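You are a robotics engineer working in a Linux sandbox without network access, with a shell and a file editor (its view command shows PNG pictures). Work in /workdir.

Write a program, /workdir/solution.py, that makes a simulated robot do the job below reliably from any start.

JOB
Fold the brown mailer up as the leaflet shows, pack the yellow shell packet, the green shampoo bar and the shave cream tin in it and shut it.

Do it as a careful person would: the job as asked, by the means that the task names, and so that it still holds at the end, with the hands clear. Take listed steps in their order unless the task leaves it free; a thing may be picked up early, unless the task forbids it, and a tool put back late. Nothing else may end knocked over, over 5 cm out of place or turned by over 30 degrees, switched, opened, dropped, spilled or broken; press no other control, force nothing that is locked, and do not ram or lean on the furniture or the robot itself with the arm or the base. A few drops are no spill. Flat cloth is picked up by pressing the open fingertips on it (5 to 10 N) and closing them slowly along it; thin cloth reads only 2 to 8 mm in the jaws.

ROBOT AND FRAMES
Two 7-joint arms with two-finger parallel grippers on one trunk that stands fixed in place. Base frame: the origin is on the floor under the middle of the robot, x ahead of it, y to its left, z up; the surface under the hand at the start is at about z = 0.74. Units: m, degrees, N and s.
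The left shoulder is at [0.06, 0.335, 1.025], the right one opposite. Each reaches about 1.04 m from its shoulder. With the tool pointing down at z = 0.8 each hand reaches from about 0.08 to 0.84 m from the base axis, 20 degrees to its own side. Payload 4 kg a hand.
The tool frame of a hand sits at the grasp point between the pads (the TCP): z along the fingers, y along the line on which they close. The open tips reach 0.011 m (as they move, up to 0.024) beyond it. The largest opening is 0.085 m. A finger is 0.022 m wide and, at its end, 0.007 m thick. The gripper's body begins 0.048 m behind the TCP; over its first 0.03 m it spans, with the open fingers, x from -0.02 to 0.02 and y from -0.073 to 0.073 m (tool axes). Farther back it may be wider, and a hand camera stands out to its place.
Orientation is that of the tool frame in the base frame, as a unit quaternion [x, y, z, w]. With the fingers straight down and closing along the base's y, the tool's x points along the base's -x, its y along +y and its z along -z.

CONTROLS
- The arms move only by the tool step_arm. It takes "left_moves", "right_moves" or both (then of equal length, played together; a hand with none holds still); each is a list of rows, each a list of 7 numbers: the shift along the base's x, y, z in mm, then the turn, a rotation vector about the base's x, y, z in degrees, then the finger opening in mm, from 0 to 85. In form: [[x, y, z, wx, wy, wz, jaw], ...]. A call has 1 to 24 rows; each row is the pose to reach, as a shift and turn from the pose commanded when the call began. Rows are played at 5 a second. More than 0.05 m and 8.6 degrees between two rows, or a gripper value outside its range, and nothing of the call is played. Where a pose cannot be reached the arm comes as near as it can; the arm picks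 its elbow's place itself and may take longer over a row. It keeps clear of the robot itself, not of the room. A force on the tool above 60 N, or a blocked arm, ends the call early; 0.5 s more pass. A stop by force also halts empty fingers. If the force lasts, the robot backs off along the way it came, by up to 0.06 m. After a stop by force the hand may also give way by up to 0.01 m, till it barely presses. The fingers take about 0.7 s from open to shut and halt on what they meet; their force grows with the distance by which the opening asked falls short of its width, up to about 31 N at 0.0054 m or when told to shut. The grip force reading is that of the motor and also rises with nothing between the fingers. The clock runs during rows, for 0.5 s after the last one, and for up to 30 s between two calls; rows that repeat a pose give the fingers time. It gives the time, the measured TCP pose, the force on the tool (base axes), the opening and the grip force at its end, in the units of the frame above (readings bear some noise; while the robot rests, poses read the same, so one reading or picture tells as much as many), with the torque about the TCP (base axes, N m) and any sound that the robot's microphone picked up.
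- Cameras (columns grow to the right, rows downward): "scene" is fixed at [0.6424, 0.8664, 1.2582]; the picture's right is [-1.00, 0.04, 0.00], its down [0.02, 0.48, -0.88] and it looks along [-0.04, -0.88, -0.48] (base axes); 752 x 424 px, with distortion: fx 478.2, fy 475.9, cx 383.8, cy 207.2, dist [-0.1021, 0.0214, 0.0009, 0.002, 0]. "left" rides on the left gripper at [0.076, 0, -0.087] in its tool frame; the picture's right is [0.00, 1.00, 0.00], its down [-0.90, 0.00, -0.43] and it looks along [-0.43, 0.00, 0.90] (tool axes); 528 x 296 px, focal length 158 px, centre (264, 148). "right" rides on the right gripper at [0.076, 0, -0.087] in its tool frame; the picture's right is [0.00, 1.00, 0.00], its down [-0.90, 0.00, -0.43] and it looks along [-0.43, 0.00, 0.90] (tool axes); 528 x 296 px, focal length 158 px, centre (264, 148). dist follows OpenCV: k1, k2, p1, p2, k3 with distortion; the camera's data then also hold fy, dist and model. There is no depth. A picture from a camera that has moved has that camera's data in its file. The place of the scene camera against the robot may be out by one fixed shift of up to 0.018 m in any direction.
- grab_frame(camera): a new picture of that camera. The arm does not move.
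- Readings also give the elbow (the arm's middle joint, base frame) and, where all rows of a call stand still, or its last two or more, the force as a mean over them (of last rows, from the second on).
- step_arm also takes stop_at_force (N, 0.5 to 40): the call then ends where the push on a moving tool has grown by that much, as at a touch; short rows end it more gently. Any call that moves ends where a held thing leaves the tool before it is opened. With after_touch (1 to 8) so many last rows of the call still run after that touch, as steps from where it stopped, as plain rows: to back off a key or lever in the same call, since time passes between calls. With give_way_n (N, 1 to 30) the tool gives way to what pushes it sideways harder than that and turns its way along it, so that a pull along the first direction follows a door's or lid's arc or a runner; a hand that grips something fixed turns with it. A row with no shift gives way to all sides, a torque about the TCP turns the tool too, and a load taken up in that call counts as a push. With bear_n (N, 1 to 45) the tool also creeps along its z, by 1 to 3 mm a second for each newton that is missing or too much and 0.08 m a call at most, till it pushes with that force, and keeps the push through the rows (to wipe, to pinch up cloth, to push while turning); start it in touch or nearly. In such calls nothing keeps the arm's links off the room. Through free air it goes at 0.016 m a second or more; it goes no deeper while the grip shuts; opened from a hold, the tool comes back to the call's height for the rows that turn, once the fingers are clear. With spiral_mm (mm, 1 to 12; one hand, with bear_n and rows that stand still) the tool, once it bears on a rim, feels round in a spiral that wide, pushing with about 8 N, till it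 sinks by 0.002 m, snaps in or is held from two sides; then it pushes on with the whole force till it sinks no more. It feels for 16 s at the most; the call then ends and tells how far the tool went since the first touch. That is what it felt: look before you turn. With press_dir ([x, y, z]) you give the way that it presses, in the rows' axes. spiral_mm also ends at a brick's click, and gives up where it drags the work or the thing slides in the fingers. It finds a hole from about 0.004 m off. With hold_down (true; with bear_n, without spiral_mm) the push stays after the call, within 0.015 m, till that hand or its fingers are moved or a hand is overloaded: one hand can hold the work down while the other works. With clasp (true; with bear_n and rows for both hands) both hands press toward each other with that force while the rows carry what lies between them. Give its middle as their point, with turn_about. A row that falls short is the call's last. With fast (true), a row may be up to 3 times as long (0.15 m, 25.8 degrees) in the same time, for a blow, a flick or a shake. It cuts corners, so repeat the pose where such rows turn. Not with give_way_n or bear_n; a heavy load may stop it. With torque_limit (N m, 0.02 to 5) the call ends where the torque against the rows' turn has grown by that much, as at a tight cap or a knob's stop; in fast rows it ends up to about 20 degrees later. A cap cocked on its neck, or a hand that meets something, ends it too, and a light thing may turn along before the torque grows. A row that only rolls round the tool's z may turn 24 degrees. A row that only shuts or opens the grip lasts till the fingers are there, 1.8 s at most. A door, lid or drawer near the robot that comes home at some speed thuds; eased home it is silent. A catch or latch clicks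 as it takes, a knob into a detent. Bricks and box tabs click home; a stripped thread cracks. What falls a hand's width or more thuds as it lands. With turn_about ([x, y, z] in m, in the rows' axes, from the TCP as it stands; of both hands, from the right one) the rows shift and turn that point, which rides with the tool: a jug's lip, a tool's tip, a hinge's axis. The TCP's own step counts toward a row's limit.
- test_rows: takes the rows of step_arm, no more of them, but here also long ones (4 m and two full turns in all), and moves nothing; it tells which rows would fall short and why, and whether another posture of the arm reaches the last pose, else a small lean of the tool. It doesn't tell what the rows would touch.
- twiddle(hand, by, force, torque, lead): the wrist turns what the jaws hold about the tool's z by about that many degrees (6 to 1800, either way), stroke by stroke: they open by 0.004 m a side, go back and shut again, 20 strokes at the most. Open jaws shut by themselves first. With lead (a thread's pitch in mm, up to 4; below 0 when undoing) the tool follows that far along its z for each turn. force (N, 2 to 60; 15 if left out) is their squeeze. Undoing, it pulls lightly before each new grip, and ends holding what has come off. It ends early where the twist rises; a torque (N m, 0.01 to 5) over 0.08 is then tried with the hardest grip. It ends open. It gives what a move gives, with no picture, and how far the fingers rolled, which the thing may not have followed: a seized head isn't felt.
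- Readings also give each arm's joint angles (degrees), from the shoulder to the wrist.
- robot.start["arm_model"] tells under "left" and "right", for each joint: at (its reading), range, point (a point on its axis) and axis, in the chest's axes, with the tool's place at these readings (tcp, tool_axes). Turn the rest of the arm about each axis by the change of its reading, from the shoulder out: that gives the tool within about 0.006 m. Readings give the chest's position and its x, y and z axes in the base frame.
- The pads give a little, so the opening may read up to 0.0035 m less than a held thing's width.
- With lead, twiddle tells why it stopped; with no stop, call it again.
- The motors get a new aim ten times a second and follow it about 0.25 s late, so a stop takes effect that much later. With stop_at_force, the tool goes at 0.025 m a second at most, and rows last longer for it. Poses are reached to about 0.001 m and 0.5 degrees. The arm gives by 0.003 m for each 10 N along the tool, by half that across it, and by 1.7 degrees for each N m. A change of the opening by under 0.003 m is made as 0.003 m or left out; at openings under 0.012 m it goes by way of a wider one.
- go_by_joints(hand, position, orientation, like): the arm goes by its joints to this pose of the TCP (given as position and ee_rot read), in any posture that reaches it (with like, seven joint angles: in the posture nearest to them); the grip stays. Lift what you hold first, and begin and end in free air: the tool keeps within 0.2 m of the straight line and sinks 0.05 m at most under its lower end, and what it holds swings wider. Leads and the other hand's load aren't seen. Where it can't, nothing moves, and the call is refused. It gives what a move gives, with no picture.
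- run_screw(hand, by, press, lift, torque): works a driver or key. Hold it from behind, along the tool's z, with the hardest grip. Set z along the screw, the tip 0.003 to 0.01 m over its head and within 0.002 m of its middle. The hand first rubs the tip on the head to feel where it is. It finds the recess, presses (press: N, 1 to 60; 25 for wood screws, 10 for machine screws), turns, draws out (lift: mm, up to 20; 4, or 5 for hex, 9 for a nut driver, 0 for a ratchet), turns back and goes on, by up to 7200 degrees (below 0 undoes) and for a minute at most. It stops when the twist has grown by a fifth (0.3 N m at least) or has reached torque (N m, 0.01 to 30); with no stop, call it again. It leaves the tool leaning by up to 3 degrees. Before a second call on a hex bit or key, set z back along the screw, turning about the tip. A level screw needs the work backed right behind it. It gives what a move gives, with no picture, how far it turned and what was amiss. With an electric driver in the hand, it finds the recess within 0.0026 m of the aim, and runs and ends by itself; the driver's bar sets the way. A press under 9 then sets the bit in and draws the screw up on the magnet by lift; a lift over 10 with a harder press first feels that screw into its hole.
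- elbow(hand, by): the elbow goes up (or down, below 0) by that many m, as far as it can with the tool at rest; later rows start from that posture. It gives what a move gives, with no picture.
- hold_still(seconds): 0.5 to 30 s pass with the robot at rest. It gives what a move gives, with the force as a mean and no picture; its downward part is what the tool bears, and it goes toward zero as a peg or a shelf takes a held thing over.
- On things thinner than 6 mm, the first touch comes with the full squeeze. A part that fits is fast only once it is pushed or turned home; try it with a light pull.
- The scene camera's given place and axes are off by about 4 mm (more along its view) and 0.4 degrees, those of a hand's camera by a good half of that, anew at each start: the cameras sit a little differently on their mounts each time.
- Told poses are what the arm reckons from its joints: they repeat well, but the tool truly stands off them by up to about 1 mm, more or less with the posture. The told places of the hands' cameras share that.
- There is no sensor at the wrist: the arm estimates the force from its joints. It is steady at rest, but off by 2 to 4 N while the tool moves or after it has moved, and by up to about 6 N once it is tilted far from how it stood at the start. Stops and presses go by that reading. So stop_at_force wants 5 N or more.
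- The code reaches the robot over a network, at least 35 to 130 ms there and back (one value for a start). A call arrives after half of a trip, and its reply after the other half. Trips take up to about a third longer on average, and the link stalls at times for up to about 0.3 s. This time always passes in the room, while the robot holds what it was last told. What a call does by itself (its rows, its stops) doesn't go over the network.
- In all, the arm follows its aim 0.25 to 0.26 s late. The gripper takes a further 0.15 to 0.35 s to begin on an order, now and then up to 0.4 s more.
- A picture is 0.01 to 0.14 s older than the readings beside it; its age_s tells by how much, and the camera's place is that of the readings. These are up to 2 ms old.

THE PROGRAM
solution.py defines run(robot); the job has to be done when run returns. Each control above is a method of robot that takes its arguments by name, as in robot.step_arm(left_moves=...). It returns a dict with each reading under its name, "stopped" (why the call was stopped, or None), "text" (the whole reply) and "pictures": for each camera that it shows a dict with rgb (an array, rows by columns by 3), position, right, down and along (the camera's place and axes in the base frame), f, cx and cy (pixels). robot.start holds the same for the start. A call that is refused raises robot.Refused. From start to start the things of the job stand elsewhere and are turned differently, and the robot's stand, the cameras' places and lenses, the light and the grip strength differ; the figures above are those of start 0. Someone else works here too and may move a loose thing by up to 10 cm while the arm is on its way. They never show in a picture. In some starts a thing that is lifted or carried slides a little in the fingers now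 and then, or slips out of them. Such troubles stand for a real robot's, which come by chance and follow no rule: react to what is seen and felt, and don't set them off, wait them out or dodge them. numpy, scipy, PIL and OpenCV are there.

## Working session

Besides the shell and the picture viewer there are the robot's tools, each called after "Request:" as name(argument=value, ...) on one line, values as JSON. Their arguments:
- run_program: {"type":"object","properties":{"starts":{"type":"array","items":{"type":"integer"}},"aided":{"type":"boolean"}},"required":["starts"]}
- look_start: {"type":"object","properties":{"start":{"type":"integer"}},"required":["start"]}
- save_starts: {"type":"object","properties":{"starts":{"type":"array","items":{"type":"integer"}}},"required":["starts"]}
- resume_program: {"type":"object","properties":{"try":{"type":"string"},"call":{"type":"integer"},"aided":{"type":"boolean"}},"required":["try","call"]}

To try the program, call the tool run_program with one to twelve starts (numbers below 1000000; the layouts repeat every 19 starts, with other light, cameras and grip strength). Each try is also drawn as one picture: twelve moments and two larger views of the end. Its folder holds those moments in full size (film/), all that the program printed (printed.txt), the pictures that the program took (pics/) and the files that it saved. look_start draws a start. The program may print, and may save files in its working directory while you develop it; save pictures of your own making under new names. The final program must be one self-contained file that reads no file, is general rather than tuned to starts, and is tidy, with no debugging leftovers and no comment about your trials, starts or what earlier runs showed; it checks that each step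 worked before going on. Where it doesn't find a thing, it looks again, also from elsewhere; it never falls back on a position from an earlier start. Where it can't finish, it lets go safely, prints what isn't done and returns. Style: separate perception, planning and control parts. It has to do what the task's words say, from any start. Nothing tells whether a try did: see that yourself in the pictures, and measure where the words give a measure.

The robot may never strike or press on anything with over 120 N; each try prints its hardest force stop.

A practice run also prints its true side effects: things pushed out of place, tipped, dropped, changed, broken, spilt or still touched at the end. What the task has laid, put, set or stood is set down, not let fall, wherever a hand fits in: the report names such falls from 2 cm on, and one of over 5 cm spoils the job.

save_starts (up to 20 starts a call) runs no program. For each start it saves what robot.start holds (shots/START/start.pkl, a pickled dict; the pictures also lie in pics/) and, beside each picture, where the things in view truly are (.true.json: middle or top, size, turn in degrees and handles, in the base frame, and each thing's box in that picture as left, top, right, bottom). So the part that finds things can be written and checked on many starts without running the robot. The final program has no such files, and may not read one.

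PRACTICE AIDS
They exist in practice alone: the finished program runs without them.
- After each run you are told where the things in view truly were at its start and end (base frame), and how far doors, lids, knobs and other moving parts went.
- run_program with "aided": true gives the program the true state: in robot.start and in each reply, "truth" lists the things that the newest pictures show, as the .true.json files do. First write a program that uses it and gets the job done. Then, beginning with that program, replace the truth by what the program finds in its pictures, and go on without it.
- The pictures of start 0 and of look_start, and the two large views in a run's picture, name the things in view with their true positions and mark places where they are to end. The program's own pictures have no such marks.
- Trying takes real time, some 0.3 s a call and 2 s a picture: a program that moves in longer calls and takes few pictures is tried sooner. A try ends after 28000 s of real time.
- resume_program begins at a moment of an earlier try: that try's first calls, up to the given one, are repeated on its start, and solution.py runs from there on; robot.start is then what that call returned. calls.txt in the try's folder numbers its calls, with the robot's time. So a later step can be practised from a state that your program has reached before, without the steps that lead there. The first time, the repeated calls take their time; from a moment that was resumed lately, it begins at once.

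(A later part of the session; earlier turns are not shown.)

```bash
cd /workdir && cat src/50_job.py
```

```text
# ======================================================================================
# The job
# ======================================================================================

BASE = Body({}, None)


def ear(sx, sy):
    return f'{SIDE[sx]} {END[sy]} ear'


class Job:
    """The leaflet's steps. One hand holds the mailer down while the other folds.

    Each step does what is left of it, so that it can be begun anew after a mishap.
    """

    def __init__(self, robot):
        self.hands = Hands(robot)
        self.cameras = {hand: Camera(robot.start['pictures'][hand]) for hand in self.hands.arms}
        self.first_views = [self.view(hand, robot.start['pictures'][hand]) for hand in self.cameras]
        self.mailer = self.board = self.table_edge = None
        self.holds = {}
        self.unsure = set()
        self.packed = []

    def steps(self):
        return [('find the mailer and the goods', self.survey),
                ('slide the mailer to where both hands reach it', self.square_up),
                ('fold the front wall up', self.fold_front),
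                ('fold the back wall up', self.fold_back),
                ('crease both walls', self.crease_walls),
                *((f'fold the {SIDE[sx]} ears in', partial(self.fold_ears, sx)) for sx in (1, -1)),
                *((f'roll the {SIDE[sx]} wall over', partial(self.close_side, sx)) for sx in (1, -1)),
                *((f'pack the {good.name}', partial(self.pack, good)) for good in GOODS),
                ('fold the tuck flap in', self.fold_tuck),
                *((f'fold the {SIDE[sx]} wing in', partial(self.fold_wing, sx)) for sx in (-1, 1)),
                ('shut the lid', self.shut)]

    # ---- Shared moves and looks ----

    def move(self, speed=40, turn=8, **paths):
        self.hands.move(self.mailer, paths, speed, turn)

    def travel(self, **paths):
        self.hands.travel(self.mailer, paths)

    def play(self, hand, strokes):
        for poses, speed, turn in strokes:
            self.hands.move(self.mailer, {hand: poses}, speed, turn)

    def view(self, hand, picture=None):
        return View(picture or self.hands.picture(hand), self.cameras[hand], self.hands.blockers(hand))

    def views(self):
        return [self.view(hand) for hand in self.cameras]

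    def angle(self, hinge):
        return self.mailer.state[hinge]

    def expect(self, angles):
        self.mailer = self.mailer.copy(angles)

    def look(self, *doubtful, leeway=20):
        """Finds the mailer again, and the angles of the hinges in doubt wherever they stand."""
        before, fit = self.mailer, track_mailer(self.mailer, self.views(), doubtful)
        if fit.agreement < 0.35 or fit.count < 15:
            raise Failure('the mailer cannot be made out')
        self.mailer = fit.body
        if np.linalg.norm(self.mailer.origin - before.origin) > leeway:
            raise Failure('the mailer has moved')

    def stand_by(self, sx, azimuth=90, jaw=14, distance=240):
        """Brings a hand upright beside the mailer, turning it the way round that its wrist allows."""
        hand = SIDE[sx]
        self.release(hand)
        start = 90 + wrap(azimuth_of(self.hands.pose(self.mailer, hand).axes[:, 0]) - 90)
        self.travel(**{hand: [beside(sx, start, jaw, distance)]})
        if self.hands.wrist_flipped(hand):
            start = 90
            self.travel(**{hand: [shifted(self.hands.pose(self.mailer, hand), 40 * sx, -10, 130)]})
            self.hands.take_posture(self.mailer, hand, shifted(beside(sx, start, jaw, distance), 40 * sx, -10, 130))
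        self.travel(**{hand: [beside(sx, angle, jaw, distance) for angle in ((start + azimuth) / 2, azimuth)]})

    def hold(self, hand, route, force=30):
        """Presses the mailer to the table under the end of a route, whose second pose is still above it."""
        self.travel(**{hand: route[:2]})
        self.look()
        self.holds[hand] = route
        if self.hands.move(self.mailer, {hand: route[1:]}, stop_at_force=15):
            raise Failure('something is in the way of the holding hand')
        self.hands.hold_down(self.mailer, hand, force)

    def release(self, hand):
        if hand in self.holds:
            self.travel(**{hand: self.holds.pop(hand)[::-1]})

    def hold_box(self, sx, route, force=30):
        """The hand of one side holds the box at the work place, and the other stands by."""
        self.centre(sx)
        if SIDE[sx] not in self.holds:
            self.stand_by(-sx)
            self.stand_by(sx, outward(sx))
            self.hold(SIDE[sx], route, force)

    def raise_flap(self, hand, hinge, angle, plan, overlaps):
        """Pries a flat flap up, with another overlap each time it slips off."""
        self.unsure = {hinge}
        for overlap in overlaps:
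            ready, strokes = plan(overlap)
            self.travel(**{hand: [shifted(ready, 0, 0, 50)]})
            self.look()
            self.travel(**{hand: [shifted(ready, 0, 0, 20), ready]})
            self.play(hand, strokes)
            self.expect({hinge: angle - 6})
            self.look(hinge)
            if self.angle(hinge) > angle - 20:
                return
            self.move(**{hand: [shifted(self.hands.pose(self.mailer, hand), 0, 0, 30)]})
        raise Failure(f'the {hinge} panel does not lift')

    def let_go(self):
        """Sets down what is carried, and draws both hands back and up."""
        if self.hands.carrying:
            self.hands.carrying = False
            self.hands.touch_down(BASE, 'right', 150)
        self.holds = {}
        for sx, hand in SIDE.items():
            here = self.hands.pose(BASE, hand)
            loose = here._replace(jaw=min(self.hands.width(hand) + 10, 85))
            self.hands.move(BASE, {hand: [loose] * 3})
            if here.point[2] < 260:
                with suppress(OutOfReach):
                    self.hands.move(BASE, {hand: [shifted(loose, *(-70 * here.axes[:, 2]))]}, 20)
                here = self.hands.pose(BASE, hand)
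                toward_middle = np.clip(vec(480, -200 * sx, 0) - here.point, -40, 40) * (1, 0, 0)
                with suppress(OutOfReach):
                    self.hands.move(BASE, {hand: [shifted(here, *toward_middle + Z * max(130 - here.point[2], 30))]}, 20)

    def regroup(self):
        """After a mishap: clears the hands and takes a fresh look at the mailer from above."""
        self.let_go()
        if self.mailer:
            for sx in SIDE:
                self.stand_by(sx, jaw=85)
            self.travel(**{hand: [at(200 * sx, -70, 210, down(90 + 45 * sx), 85)] for sx, hand in SIDE.items()})
            self.look(*self.unsure, leeway=np.inf)

    # ---- Getting ready ----

    def survey(self):
        for hand, pose in lookout(0).items():
            self.hands.take_posture(BASE, hand, pose)
        for attempt in range(3):
            self.hands.travel(BASE, {hand: [pose] for hand, pose in lookout(attempt).items()})
            views = self.views()
            blank = find_blank(views)
            views += self.first_views
            if blank:
                blank = refine(blank, views, PLACE, self.cameras.values()).body
                self.board, self.table_edge = find_board(views), find_table_edge(views)
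                if self.board:
                    self.mailer = blank
                    return
        raise Failure('the mailer or the goods are not in sight')

    def off_place(self):
        """The work place, if the mailer is too far from it."""
        goal = work_place(self.mailer, self.board, self.table_edge)
        x, y, yaw = vec(*(self.angle(name) for name in PLACE)) - goal
        return goal if abs(x) > 20 or not -9 < y < 20 or abs(wrap(yaw)) > 5 else None

    def square_up(self):
        """Slides the blank into place; views of it from all round show how each camera sits on its hand."""
        self.slide_blank()
        views = []
        for azimuth, x in ((180, 150), (0, 240)):
            self.travel(left=[at(-190, 20, 130, down(90), 85), at(-x, 20, 110, down(azimuth), 85)],
                        right=[at(190, 0, 130, down(90), 85), at(x, 0, 110, down(180 - azimuth), 85)])
            self.look()
            views += self.views()
        self.mailer = refine(self.mailer, views, PLACE, self.cameras.values()).body

    def slide_blank(self):
        """Drags the blank to the work place under the fingertips of both hands."""
        def over(z):
            return {hand: [Pose(BASE.to_own(self.mailer.to_base(spot + Z * z)), down(0), 0)]
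                    for hand, spot in grips.items()}
        for _ in range(7):
            goal = self.off_place()
            if goal is None:
                return
            places, grips = slide_stretch(self.mailer, goal, self.board, self.table_edge)
            if not grips:
                break
            for hand in grips:
                self.release(hand)
            self.hands.travel(BASE, over(120))
            self.look()
            self.hands.travel(BASE, over(8))
            self.drag(grips, places)
            self.hands.travel(BASE, over(140))
            self.look(leeway=np.inf)
        raise Failure('the mailer does not slide into place')

    def centre(self, sx):
        """Drags the box to the work place by its floor, if need be."""
        hand = SIDE[sx]
        for _ in range(3):
            goal = self.off_place()
            if goal is None:
                return
            place = self.mailer.copy(zip(PLACE, goal))
            self.stand_by(-sx, distance=240 + max(0, -sx * self.mailer.to_own(place.origin)[0]))
            if hand not in self.holds or self.holds[hand][-1].point[2] > RIM:
                self.stand_by(sx, outward(sx))
                self.hold(hand, floor_hold(sx), 10)
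            self.drag([hand], [place])
            self.release(hand)
            self.look(leeway=np.inf)

    def drag(self, hands, places):
        """The fingertips press lightly on the mailer and take it along, a little farther for the arms' give."""
        self.hands.move(BASE, {hand: [self.hands.pose(BASE, hand)] * 5 for hand in hands}, bear_n=10)
        paths = {}
        for hand in hands:
            spot, here = self.hands.pose(self.mailer, hand).point, self.hands.pose(BASE, hand)
            points = [BASE.to_own(place.to_base(spot)) for place in places]
            points += [points[-1] + 5 * unit(points[-1] - here.point)] * 2
            paths[hand] = [here._replace(point=point) for point in points]
        self.hands.move(BASE, paths, 10, bear_n=10, press_dir=[0, 0, -1])
        self.mailer = places[-1]

    # ---- Front and back wall ----

    def fold_front(self):
        self.slide_blank()
        holder = at(5, 25, 12, down(90, 20, 90), 85)
        self.travel(left=[shifted(holder, -60, 20, 110)], right=[at(170, -130, 110, down(90), 30)])
        self.hold('left', [shifted(holder, 0, 20, 100), shifted(holder, 0, 10, 40), holder])
        if self.angle('front') < 30:
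            self.raise_flap('right', 'front', 60, raise_front, (7, 9, 5.5, 8))
        else:
            ready = push_front(self.angle('front') - 12)
            self.travel(right=[shifted(ready, 0, -25, 60), shifted(ready, 0, -25, 0)])
        self.move(right=[push_front(angle) for angle in (75, 90, 105, 120, 135)])
        self.move(right=[push_front(angle) for angle in (140, 145, 150, 154, 158)])
        self.hands.wait(4)
        self.travel(right=[push_front(angle) for angle in (140, 120, 100, 75)] + [at(60, -110, 100, before_front(20))])
        self.expect({'front': 86, ear(-1, -1): -20, ear(1, -1): -20})
        self.look('front')
        if self.angle('front') < 60:
            raise Failure('the front wall does not stay up')

    def fold_back(self):
        """Lifts the back wall by the tuck flap's edge, which leaves the lid's own creases unbent."""
        self.release('left')
        self.slide_blank()
        if self.angle('back') > 30:
            return
        on_floor = at(0, 0, 12, down(90, 20, 270), 85)
        self.travel(left=[at(-110, 230, 90, down(0), 16)], right=[at(60, -110, 110, on_floor.axes, 85)])
        self.hold('right', [shifted(on_floor, 20, -40, 98), shifted(on_floor, 0, -32, 78), on_floor], 35)
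        self.raise_flap('left', 'back', 50, raise_back, (4.5, 6, 3.5, 7))
        self.move(turn=5, left=[carry_back(angle) for angle in (65, 80, 88)])
        self.travel(left=[carry_back(angle) for angle in (75, 60, 42)])
        self.expect({'back': 40, 'lid': 2})
        self.look('back')
        if self.angle('back') < 30:
            raise Failure('the back wall does not stay up')

    def crease_walls(self):
        self.release('right')
        self.unsure = {'back', 'front'}
        on_flap = at(200, 0, 12, down(0, 20, 0), 85)
        self.hold('right', [shifted(on_flap, 20, -30, 110), shifted(on_flap, 0, -15, 60), on_flap])
        start = self.angle('back')
        if np.linalg.norm(self.hands.tip(self.mailer, 'left') - carry_back(start).point) > 50:
            self.travel(left=[shifted(carry_back(start), -30, 0, 0), shifted(carry_back(start - 6), -30, 0, 0),
                              carry_back(start - 6)])
        self.move(left=[carry_back(angle) for angle in (55, 70, 85, 100, 118) if angle > start]
                  + [push_end(1, 120, -55, 200), push_end(1, 120)])
        self.crease(1)
        behind, before = push_end(1, 0).axes, push_end(-1, 0).axes
        self.move(left=[push_end(1, 60, -30), at(-30, 120, 55, behind), at(-200, 120, 60, behind),
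                        at(-205, 0, 90, before), at(-60, -95, 95, before)]
                  + [push_end(-1, angle, radius=62) for angle in (66, 85, 100, 112)])
        self.crease(-1)
        self.travel(left=[at(-30, -85, 100, before), at(-190, -60, 100, before)])
        self.expect({'front': 98, 'back': 98, 'lid': -6, **{ear(sx, sy): -44 for sx in SIDE for sy in END}})
        self.stand_by(-1)
        self.look('front', 'back')
        if min(self.angle('front'), self.angle('back')) < 75:
            raise Failure('the front or back wall does not stay up')
        self.stand_by(-1, 180)
        self.hold('left', floor_hold(-1))
        self.expect({wall: min(self.angle(wall), 90) for wall in END.values()})
        self.stand_by(1)

    def crease(self, sy):
        """Presses a wall far over, so that it springs back no farther than upright."""
        self.move(left=[push_end(sy, angle) for angle in (120, 128, 135, 140, 146)])
        for _ in range(3):
            self.hands.bear(self.mailer, 'left', 28, 18, (0, -0.36 * sy, -0.93))
        self.move(left=[push_end(sy, angle) for angle in (150, 135, 120, 100, 80)])

    # ---- Ears and side walls ----

    def fold_ears(self, sx):
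        """The holding hand also keeps the walls from leaning in, where the ears would dig into the card."""
        hand, ears = SIDE[sx], {ear(sx, sy): sy for sy in (1, -1)}
        self.hold_box(-sx, floor_hold(-sx))
        self.unsure = set(ears)
        lookout_pose = at(190 * sx, 0, 45, down(outward(-sx), 45, outward(sx)))
        self.travel(**{hand: [lookout_pose]})
        self.look(*ears)
        for _ in range(3):
            for name, sy in ears.items():
                if self.angle(name) < 60:
                    way_in, stroke, way_out = fold_ear(sx, sy, self.angle(name))
                    self.travel(**{hand: way_in})
                    self.move(**{hand: stroke})
                    self.hands.wait(3)
                    self.move(**{hand: way_out})
                    self.expect({name: 80, END[sy]: 86})
            self.travel(**{hand: [lookout_pose]})
            self.look(*ears)
            if min(map(self.angle, ears)) >= 60:
                return
        raise Failure(f'the {hand} ears do not stay in')

    def close_side(self, sx):
        hand = SIDE[sx]
        wall, strip, inner = (f'{hand} {name}' for name in ('wall', 'strip', 'inner wall'))
        self.hold_box(-sx, floor_hold(-sx))
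        self.raise_flap(hand, wall, 55, partial(raise_side, sx), (6, 8, 4.5, 7))
        self.move(**{hand: [push_side(sx, *step) for step in ((65, 100), (75, 70), (85, 60), (92, 60))]})
        self.hands.wait(2)
        clicks = self.hands.clicks
        self.play(hand, roll_over(sx) + lock_tabs(sx))
        self.move(4, **{hand: [pinch_wall(sx, 11, 24, 10)] * 4})
        self.travel(**{hand: leave_wall(sx)})
        self.expect({wall: 90, strip: 93, inner: 86, ear(sx, -1): 90, ear(sx, 1): 90, 'front': 88, 'back': 88})
        for force in (22, 32):
            if self.hands.clicks == clicks:
                self.travel(**{hand: [shifted(over_strip(sx), 0, -10, 12), over_strip(sx)]})
                self.hands.bear(self.mailer, hand, force, 14)
                self.travel(**{hand: [shifted(over_strip(sx), 10 * sx, -20, 15)]})
        self.stand_by(sx)
        self.look(wall)
        if self.hands.clicks == clicks:
            raise Failure(f'the tabs of the {hand} wall do not click in')

    # ---- Packing ----

    def pack(self, good):
        self.unsure = set()
        self.centre(1)
        if self.holds:
            self.stand_by(-1, jaw=85)
            self.stand_by(1, 180, 85)
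        for _ in range(5):
            body = self.locate(good)
            try:
                if self.is_inside(body) or (self.pick(good, body) and self.stow(good)):
                    return self.packed.append(good)
            except Dropped:
                self.hands.carrying = False
                here = self.hands.pose(self.mailer, 'right')
                self.travel(right=[Pose(vec(*here.point[:2], 130), here.axes, 70)])
        raise Failure(f'the {good.name} cannot be picked up')

    def is_inside(self, body):
        return (np.abs(self.mailer.to_own(body.origin)[:2]) < (90, 57)).all()

    def locate(self, good):
        """Looks for a good over the board, then on the way to the mailer and in it."""
        board = self.mailer.to_own(self.board.origin)
        for x, y, _ in (board, board / 2, (0, -20, 0)):
            self.travel(right=[at(x + 30, y, 170, down(180), 85)])
            body = find_good(good, [self.view('right')], TABLE + BOARD.thickness)
            if body:
                return body
        raise Failure(f'the {good.name} is not in sight')

    def pick(self, good, body):
        def over(z, jaw=good.width + 14):
            return Pose(self.mailer.to_own(body.origin) + Z * z, down(grasp_azimuth(good, body, self.mailer)), jaw)
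        for height in (100, 40):
            self.travel(right=[over(height, 85)])
            body = find_good(good, [self.view('right')], body.state['z'], body.origin, 40)
            if body is None:
                return False
        self.travel(right=[over(30)])
        self.move(15, right=[over(3)])
        grip = good.width - 3
        self.move(right=[over(3, good.width + 6)] + [over(3, grip)] * 4)
        self.hands.carrying = True
        self.move(30, right=[over(22, grip), over(100, grip)])
        return True

    def stow(self, good):
        """Sets the good down in the middle of the mailer, on those that are in it."""
        axes, grip = down(270), good.width - 3
        pile = CARD + sum(other.height for other in self.packed)
        here = self.hands.pose(self.mailer, 'right')
        halfway = (azimuth_of(here.axes[:, 0]) % 360 + 225) / 2
        self.move(30, right=[at(*(here.point + vec(210, -30, 115)) / 2, down(halfway), grip),
                             at(210, -30, 115, down(225), grip)])
        self.look(leeway=np.inf)
        self.move(30, right=[at(80, -20, 115, axes, grip), at(0, -8, 115, axes, grip), at(0, 0, 85, axes, grip)])
        self.move(15, right=[at(0, 0, pile + 14, axes, grip), at(0, 4, pile + 9, axes, grip)])
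        self.hands.move(self.mailer, {'right': [at(0, 4, pile - 3, axes, grip)]}, 3, stop_at_force=6)
        self.hands.carrying = False
        here = self.hands.pose(self.mailer, 'right')
        wide = here._replace(jaw=good.width + 10)
        out = [here._replace(jaw=good.width + 4), wide, wide, shifted(wide, 0, -2, 20), at(0, -8, 115, axes, wide.jaw)]
        self.hands.travel(self.mailer, {'right': out}, 25)
        self.move(right=[at(80, -20, 120, axes, 85), at(210, -30, 130, down(200), 85)])
        return True

    # ---- The lid ----

    def fold_tuck(self):
        self.unsure = {'lid', 'tuck'}
        self.hold_box(1, rim_hold(1), 25)
        self.travel(left=[at(-220, 30, 200, down(180, 50, 180), 40), grip_tuck(self.angle('lid'), 0, 170, 40)])
        self.look('lid')
        lid = self.angle('lid')
        self.travel(left=[grip_tuck(lid, 0, 100, 40)])
        self.move(left=[grip_tuck(lid, 0, 56, jaw) for jaw in (40, 20, 0, 0, 0, 0)])
        self.move(turn=6, left=[grip_tuck(lid, angle, 56, 0) for angle in range(0, 121, 15)])
        self.hands.wait(2)
        self.move(left=[grip_tuck(lid, angle, 56, 0) for angle in (120, 103, 87, 70)]
                  + [grip_tuck(lid, 70, reach, 35) for reach in (56, 56, 56, 56, 100, 170)])
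        self.expect({'tuck': 67})

    def fold_wing(self, sx):
        hand = SIDE[sx]
        self.unsure = {'lid', f'{hand} wing'}
        self.hold_box(-sx, rim_hold(-sx), 25)
        self.travel(**{hand: [shifted(fold_wing(sx, self.angle('lid'))[0], 60 * sx, 0, 15)]})
        self.look('lid', 'tuck')
        ready, strokes, way_out = fold_wing(sx, self.angle('lid'))
        self.travel(**{hand: [ready]})
        self.play(hand, strokes)
        self.hands.wait(4)
        self.play(hand, [way_out])
        self.expect({f'{hand} wing': 97})
        self.look(f'{hand} wing')

    def shut(self):
        self.unsure = {'lid', 'tuck'}
        self.hold_box(-1, rim_hold(-1), 25)
        ready = shut_lid(self.angle('lid'), self.angle('tuck'))[0]
        self.travel(right=[at(200, 40, 230, down(0, 30, 0), 62), shifted(ready, 100, 0, 15)])
        self.look('lid', 'tuck')
        ready, strokes = shut_lid(self.angle('lid'), self.angle('tuck'))
        self.travel(right=[shifted(ready, 0, 0, 15), ready])
        self.play('right', strokes)
        self.hands.bear(self.mailer, 'right', 15, 12)
        self.move(8, right=[shifted(self.hands.pose(self.mailer, 'right'), 0, 0, 40)])
        self.travel(right=[at(120, -80, 150, down(0), 85)])
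        self.release('left')
        self.expect({'lid': 90, 'tuck': 88})
        self.look('lid')
        if self.angle('lid') < 84:
            raise Failure('the lid does not stay shut')


def attempt(job, name, step, refusal):
    """Does a step; after a mishap, looks afresh and takes it up again. Tells whether it got done."""
    for repeat in range(3):
        try:
            if repeat:
                job.regroup()
            step()
            return True
        except (Failure, refusal) as error:
            print(f'Trying to {name}: {error}.')
    return False


def run(robot):
    job = Job(robot)
    todo = job.steps()
    while todo and attempt(job, *todo[0], robot.Refused):
        todo.pop(0)
    if not todo:
        print('The mailer is folded, packed and shut.')
        return
    print('Not done: ' + '; '.join(name for name, _ in todo) + '.')
    try:
        job.let_go()
    except (Failure, robot.Refused) as error:
        print(f'The hands could not be drawn clear: {error}.')
```

```bash
cd /workdir && cat src/20_perception.py
```

```text
# ======================================================================================
# Perception
# ======================================================================================

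BALL = np.array([rot(Z, turn) @ rot(Y, tilt) @ X for turn in range(0, 360, 30) for tilt in range(-75, 90, 30)])
MOUNT = tuple(f'mount {axis}' for axis in ('x', 'y', 'z', 'rx', 'ry', 'rz'))


def ramp(value, low, high):
    return np.clip((value - low) / (high - low), 0, 1)


class Camera:
    """What is learnt about one camera: its colour cast and how far it sits off its told place."""

    def __init__(self, picture):
        rgb = picture['rgb'].reshape(-1, 3).astype(float)
        rgb = rgb[(rgb.min(1) > 90) & (rgb.max(1) < 245)]
        chroma = np.log(rgb[:, :2] / rgb[:, 1:])
        grey = np.median(chroma[np.abs(chroma).sum(1) < 0.3], axis=0)
        for radius in (0.08, 0.05, 0.03):
            grey = np.median(chroma[np.linalg.norm(chroma - grey, axis=1) < radius], axis=0)
        self.gain = np.exp([-grey[0], 0, grey[1]]).astype(np.float32)
        self.state = dict.fromkeys(MOUNT, 0.0)


class View:
    """One picture: its projection, and maps of how far each pixel has each colour of interest."""

    NEAR = 15.0

    def __init__(self, picture, camera, blockers=()):
        self.camera = camera
        self.position = 1000 * np.asarray(picture['position'])
        self.told_axes = np.column_stack([picture[k] for k in ('right', 'down', 'along')])
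        self.focal = picture['f']
        self.centre = vec(picture['cx'], picture['cy']) - 0.5
        self.height, self.width = picture['rgb'].shape[:2]
        self.remount()
        rgb = cv2.GaussianBlur(picture['rgb'].astype(np.float32), (0, 0), 0.6) * camera.gain + 6
        red, green, blue = rgb.transpose(2, 0, 1)
        warm, yellow = np.log(red / green), np.log(green / blue)
        tan = yellow + 0.5 * warm
        plain = (np.abs(warm) < 0.07) & (np.abs(yellow) < 0.1)
        grey = np.percentile(green[plain], 75) if plain.any() else 160.0
        dark = (green < 0.47 * max(grey, 140)) & (cv2.blur(tan, (3, 3)) < 0.13)
        self.known = ~self.robot_mask(dark, blockers)
        self.light = green / grey
        self.shade = {
            'card': np.minimum(tan, 0.45) / 0.3 * ramp(warm, 0.0, 0.05),
            'yellow': ramp(yellow - warm, 0.08, 0.5) * ramp(warm, -0.06, 0.0),
            'green': ramp(-warm, 0.0, 0.2) * ramp(yellow, 0.04, 0.14),
            'white': cv2.morphologyEx(ramp(self.light, 0.7, 1.5) * ramp(np.hypot(warm, yellow), 0.2, 0.1),
                                      cv2.MORPH_CLOSE, np.ones((5, 5), np.uint8)),
            'board': ramp(self.light, 0.85, 0.6) * ramp(warm, 0.03, 0.1)}
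        self._votes = {}

    def robot_mask(self, dark, blockers):
        """Where the robot hides the scene: the balls given, and what is dark and joins them or the gripper."""
        blocked = np.zeros(dark.shape, np.uint8)
        for centre, radius in blockers:
            ball = self.to_camera(centre) + radius * BALL
            pixels = self.to_pixels(ball[ball[:, 2] > self.NEAR])
            if len(pixels) > 2:
                cv2.fillConvexPoly(blocked, cv2.convexHull(np.round(pixels).astype(np.int32)), 1)
        labels = cv2.connectedComponents(blocked | dark)[1]
        robot = np.isin(labels, np.union1d(labels[-1], labels[blocked > 0])) & (labels > 0)
        return cv2.dilate(robot.astype(np.uint8), np.ones((3, 3), np.uint8)) > 0

    def remount(self):
        mount = vec(*self.camera.state.values())
        self.origin = self.position + self.told_axes @ mount[:3]
        self.axes = self.told_axes @ turned(mount[3:])

    def to_camera(self, points):
        return (np.asarray(points, float) - self.origin) @ self.axes

    def to_pixels(self, points):
        return points[..., :2] / np.maximum(points[..., 2:], 1.0) * self.focal + self.centre

    def project(self, points):
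        return self.to_pixels(self.to_camera(points))

    def read(self, image, pixels):
        """Values of an image at pixels (rows of points), 0 outside it."""
        return cv2.remap(image.astype(np.float32), pixels.astype(np.float32), None, cv2.INTER_LINEAR)

    def in_front(self, polygon):
        """The part of a polygon in camera coordinates that lies before the lens."""
        kept = []
        for a, b in zip(polygon, np.roll(polygon, -1, 0)):
            if a[2] >= self.NEAR:
                kept.append(a)
            if (a[2] >= self.NEAR) != (b[2] >= self.NEAR):
                kept.append(a + (b - a) * (self.NEAR - a[2]) / (b[2] - a[2]))
        return np.array(kept).reshape(-1, 3)

    def silhouette(self, body, scale):
        """The body's mask in this picture, enlarged by scale."""
        mask = np.zeros((int(self.height * scale), int(self.width * scale)), np.uint8)
        for corners in body.corners():
            points = self.to_camera(corners)
            count = len(points) // 2
            faces = [points[:count], points[count:]]
            if scale > 1 or len(body.slabs) == 1:
                faces += [points[[i, (i + 1) % count, count + (i + 1) % count, count + i]] for i in range(count)]
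            for face in faces:
                if face[:, 2].min() < self.NEAR:
                    face = self.in_front(face)
                if len(face):
                    pixels = (self.to_pixels(face) + 0.5) * scale - 0.5
                    cv2.fillPoly(mask, [np.round(pixels * 8).astype(np.int32)], 1, shift=3)
        return mask

    def votes(self, colour, scale):
        """Per pixel: 1 for that colour, -1 for any other, 0 where the robot hides the scene."""
        if (colour, scale) not in self._votes:
            votes = (2 * ramp(self.shade[colour], 0.45, 0.75) - 1) * self.known
            size = (int(self.width * scale), int(self.height * scale))
            self._votes[colour, scale] = cv2.resize(votes.astype(np.float32), size, interpolation=cv2.INTER_AREA)
        return self._votes[colour, scale]


def coverage(body, views, scale=0.5):
    """Pixels of the body's colour inside its silhouettes, less those of other colours."""
    return sum(float(view.votes(body.colour, scale)[view.silhouette(body, scale) > 0].sum())
               for view in views) / scale ** 2


def climb(body, views, steps, rounds=4, scale=0.25):
    """Pattern search for the best coverage over the named parts of the state."""
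    best = coverage(body, views, scale)
    for level in range(rounds):
        improved = True
        while improved:
            improved = False
            for name, step in steps.items():
                for sign in (1, -1):
                    trial = body.copy({name: body.state[name] + sign * step / 2 ** level})
                    score = coverage(trial, views, scale)
                    if score > best + 1:
                        body, best, improved = trial, score, True
    return best, body


def scan(body, views, name, angles, expected):
    """The angle of one hinge that explains the pictures best; the expected one where they do not tell."""
    return max([expected, *angles], key=lambda angle: coverage(body.copy({name: angle}), views)
               - 4 * min(abs(angle - expected), 30))


class Outline:
    """Points of a body that lie on its silhouette in one view, matched to the picture's edges."""

    def __init__(self, body, view, search):
        self.view = view
        slabs = body.slabs.values()
        self.slab = np.concatenate([[i] * len(slab.samples) for i, slab in enumerate(slabs)])
        self.local = np.vstack([slab.samples for slab in slabs])
        along, outward = (np.vstack([getattr(slab, k) for slab in slabs]) for k in ('along', 'outward'))
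        points = self.placed(body)
        pixels = view.project(points)
        tangent = view.project(self.placed(body, along)) - pixels
        length = np.linalg.norm(tangent, axis=1, keepdims=True)
        normal = tangent[:, ::-1] * (1, -1) / np.maximum(length, 1e-6)
        normal *= np.sign(((view.project(self.placed(body, outward)) - pixels) * normal).sum(1, keepdims=True))
        keep = (view.to_camera(points)[:, 2] > 2 * view.NEAR) & (length[:, 0] > 0.15)

        def across(offsets):
            return pixels[:, None] + normal[:, None] * np.asarray(offsets, float)[:, None]
        filled = view.read(view.silhouette(body, 3), (across([-3, -1.5, 0.6, 2, 4]) + 0.5) * 3 - 0.5)
        keep &= (filled[:, :2].min(1) > 0.9) & (filled[:, 2:].max(1) < 0.3)
        keep &= view.read(view.known, across([-3, -1, 1, 3])).min(1) > 0.99

        offsets = np.arange(-search - 2, search + 2.25, 0.5)
        profile = view.read(view.shade[body.colour], across(offsets))
        profile[view.read(view.known, across(offsets)) < 0.99] = np.nan
        windows = np.lib.stride_tricks.sliding_window_view(profile, 9, axis=1)
        inside, outside = windows[..., :4].mean(2), windows[..., 5:].mean(2)
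        drop = np.nan_to_num((inside - outside) * (inside > 0.55))
        best = np.clip((drop * (1 - 0.3 * np.abs(offsets[4:-4]) / search)).argmax(1), 1, drop.shape[1] - 2)
        before, peak, after = (drop[np.arange(len(best)), best + i] for i in (-1, 0, 1))
        shift = np.clip(0.5 * (before - after) / np.minimum(before - 2 * peak + after, -1e-6), -1, 1)
        self.slab, self.local, self.normal = self.slab[keep], self.local[keep], normal[keep]
        self.found = (peak > 0.22)[keep]
        self.target = (pixels + normal * (offsets[best + 4] + 0.5 * shift)[:, None])[keep]

    def placed(self, body, shift=0.0):
        frames = list(body.frames().values())[1:]
        axes, origins = (np.array([frame[i] for frame in frames])[self.slab] for i in (0, 1))
        return np.einsum('nij,nj->ni', axes, self.local + shift) + origins

    def misfit(self, body):
        self.view.remount()
        return ((self.view.project(self.placed(body)) - self.target) * self.normal).sum(1)


Fit = namedtuple('Fit', 'body agreement count spread')


def refine(body, views, spreads, cameras=(), searches=(7, 5, 3, 2)):
    """Fits the named parts of the body's state, and the cameras' mounts, to the silhouette edges.

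    spreads says how far each part may be off. The result tells what share of the expected edge
    points the pictures confirm, how many these are and how well each part is determined.
    """
    body = body.copy()
    free = [(body.state, name, spread, body.state[name]) for name, spread in spreads.items()]
    for camera in cameras:
        free += [(camera.state, name, spread, 0.0) for name, spread in zip(MOUNT, (2.5, 2.5, 3, 0.3, 0.3, 0.3))]
    stiffness = np.diag([entry[2] ** -2.0 for entry in free])
    for search in searches:
        outlines = [Outline(body, view, search) for view in views]
        found = np.concatenate([outline.found for outline in outlines])

        def misfit():
            return np.concatenate([outline.misfit(body) for outline in outlines])
        error, slopes = misfit(), []
        for state, name, _, _ in free:
            state[name] += 0.05
            slopes.append((misfit() - error) / 0.05)
            state[name] -= 0.05
        slopes = np.array(slopes).T
        drift = vec(*(state[name] - prior for state, name, _, prior in free))
        step = np.zeros(len(free))
        for width in search * vec(1, 0.6, 0.4, 0.3, 0.25):
            weight = found / (1 + ((error + slopes @ step) / width) ** 2) ** 2 / 1.5
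            information = slopes.T @ (slopes * weight[:, None]) + stiffness
            step = -np.linalg.solve(information, slopes.T @ (weight * error) + stiffness @ drift)
        for (state, name, _, _), change in zip(free, step):
            state[name] += change
        error = misfit()
    confirmed = int((found & (np.abs(error) < 1.3)).sum())
    spread = dict(zip(spreads, np.sqrt(np.diag(np.linalg.inv(information)))))
    return Fit(body, confirmed / max(len(found), 1), confirmed, spread)


class Plan:
    """The pictures laid out on a level plane, as seen from above."""

    CELL = 3.0
    LOW, HIGH = vec(100, -650), vec(950, 700)

    def __init__(self, views, height):
        xs, ys = (np.arange(low, high, self.CELL) for low, high in zip(self.LOW, self.HIGH))
        self.points = np.stack([*np.meshgrid(xs, ys, indexing='ij'), np.full((len(xs), len(ys)), height)], -1)
        self.seen = []
        for view in views:
            local = view.to_camera(self.points)
            pixels = view.to_pixels(local)
            weight = view.read(view.known, pixels) * (local[..., 2] > view.NEAR)
            self.seen.append((view, pixels, weight * (300 / np.linalg.norm(local, axis=-1)) ** 4))

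    def mean(self, image_of):
        """The mean of a map over the views that show each cell, the nearest counting most."""
        total = sum(weight for _, _, weight in self.seen)
        return sum(weight * view.read(image_of(view), pixels)
                   for view, pixels, weight in self.seen) / np.maximum(total, 1e-6)

    def place(self, index):
        return self.LOW + self.CELL * np.asarray(index, float)

    def distance(self, point):
        return np.linalg.norm(self.points[..., :2] - point[:2], axis=-1)

    def match(self, image, body, yaws, allowed=True):
        """The flat body where the image is brightest in it and darkest around it, and that contrast."""
        outlines = [slab.outline for slab in body.slabs.values()]
        half = int(np.linalg.norm(np.vstack(outlines), axis=1).max() / self.CELL) + 6
        padded = np.pad(image.astype(np.float32), half)
        best = (-np.inf,)
        for yaw in yaws:
            stamp = np.zeros((2 * half + 1,) * 2, np.float32)
            for outline in outlines:
                cells = (outline @ rot(Z, yaw)[:2, :2].T / self.CELL + half)[:, ::-1]
                cv2.fillPoly(stamp, [np.round(cells).astype(np.int32)], 1.0)
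            ring = cv2.dilate(stamp, np.ones((9, 9), np.uint8)) - cv2.dilate(stamp, np.ones((3, 3), np.uint8))
            score = cv2.matchTemplate(padded, stamp / stamp.sum() - ring / ring.sum(), cv2.TM_CCORR) * allowed
            index = np.unravel_index(score.argmax(), score.shape)
            best = max(best, (float(score[index]), *self.place(index), yaw))
        return best[0], body.copy(zip(PLACE, best[1:]))


PLACE = {'x': 15, 'y': 15, 'yaw': 8}


def find_blank(views):
    plan = Plan(views, TABLE + CARD)
    card = plan.mean(lambda view: view.votes('card', 1)) / 2
    contrast, blank = plan.match(card, Body(mailer_panels(), 'card'), range(-180, 180, 4))
    fit = refine(blank, views, PLACE)
    return fit.body if contrast > 0.35 and fit.agreement > 0.4 else None


def hinge_range(name):
    low, high = (-60, 110) if 'ear' in name else (-20, 100) if name == 'lid' else (0, 125)
    return np.arange(low, high + 1, 6.0)


def search_mailer(mailer, views):
    """The mailer, in its known shape, where it covers the most card within a hand's length."""
    offsets = np.arange(-120, 121, 30)
    moved = [mailer.copy({'x': mailer.state['x'] + x, 'y': mailer.state['y'] + y}) for x in offsets for y in offsets]
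    moved.sort(key=lambda body: -coverage(body, views, 0.25))
    return max((climb(body, views, {'x': 16, 'y': 16, 'yaw': 12}) for body in moved[:3]), key=lambda best: best[0])[1]


def track_mailer(mailer, views, doubtful):
    """Fits the mailer anew. The doubtful hinges may stand far from where they are believed to."""
    def fitted(body):
        for name in doubtful:
            body = body.copy({name: scan(body, views, name, hinge_range(name), body.state[name])})
        free = {name: 5 for name in body.slabs if body.state[name] or name in doubtful}
        return refine(body, views, {**PLACE, **free})
    fit = fitted(mailer)
    if fit.agreement < 0.6:
        elsewhere = fitted(search_mailer(mailer, views))
        if elsewhere.agreement > fit.agreement + 0.1 and elsewhere.count > fit.count:
            return elsewhere
    return fit


def find_table_edge(views):
    """The x at which the dark floor gives way to the table top."""
    plan = Plan(views, TABLE)
    light = plan.mean(lambda view: np.minimum(view.light, 1.0))
    card = plan.mean(lambda view: view.votes('card', 1)) > 0
    step = (light[4:] - light[:-4]) * (light[:-4] > 0.05) * ~card[4:]
    ahead = plan.points[2:-2, 0, 0]
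    return ahead[np.argmax(np.clip(step, 0, 0.3)[:, np.abs(plan.points[0, :, 1]) < 400].sum(1) * (ahead < 480))]


def good_body(good, **state):
    return Body({'good': Slab(good.outline, good.height)}, good.colour, **state)


def find_good(good, views, floor, near=None, radius=0.0, rise=0.01):
    """A good that lies flat within rise of the height floor, and within radius of near if that is given."""
    plan = Plan(views, floor + good.height)
    image = plan.mean(lambda view: view.shade[good.colour])
    yaws = [0] if good.round else range(-90, 90, 6)
    contrast, body = plan.match(image, good_body(good, z=floor), yaws, near is None or plan.distance(near) < radius)
    fit = refine(body, views, {'x': 10, 'y': 10, 'z': rise, 'yaw': 0.01 if good.round else 10}, searches=(5, 3, 2))
    return fit.body if contrast > 0.25 and fit.agreement > 0.5 and fit.count >= 10 else None


def find_board(views):
    """The dark board under the coloured goods, which count as part of it."""
    floor = TABLE + BOARD.thickness
    lying = [body for body in (find_good(good, views, floor) for good in GOODS[:2]) if body]
    if not lying:
        return None
    plan = Plan(views, floor)
    image = plan.mean(lambda view: np.max([view.shade[colour] for colour in ('board', 'yellow', 'green')], 0))
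    contrast, board = plan.match(image, Body({'board': BOARD}, 'board'), range(-90, 90, 3),
                                 plan.distance(lying[-1].origin) < 120)
    return board if contrast > 0.3 else None
```

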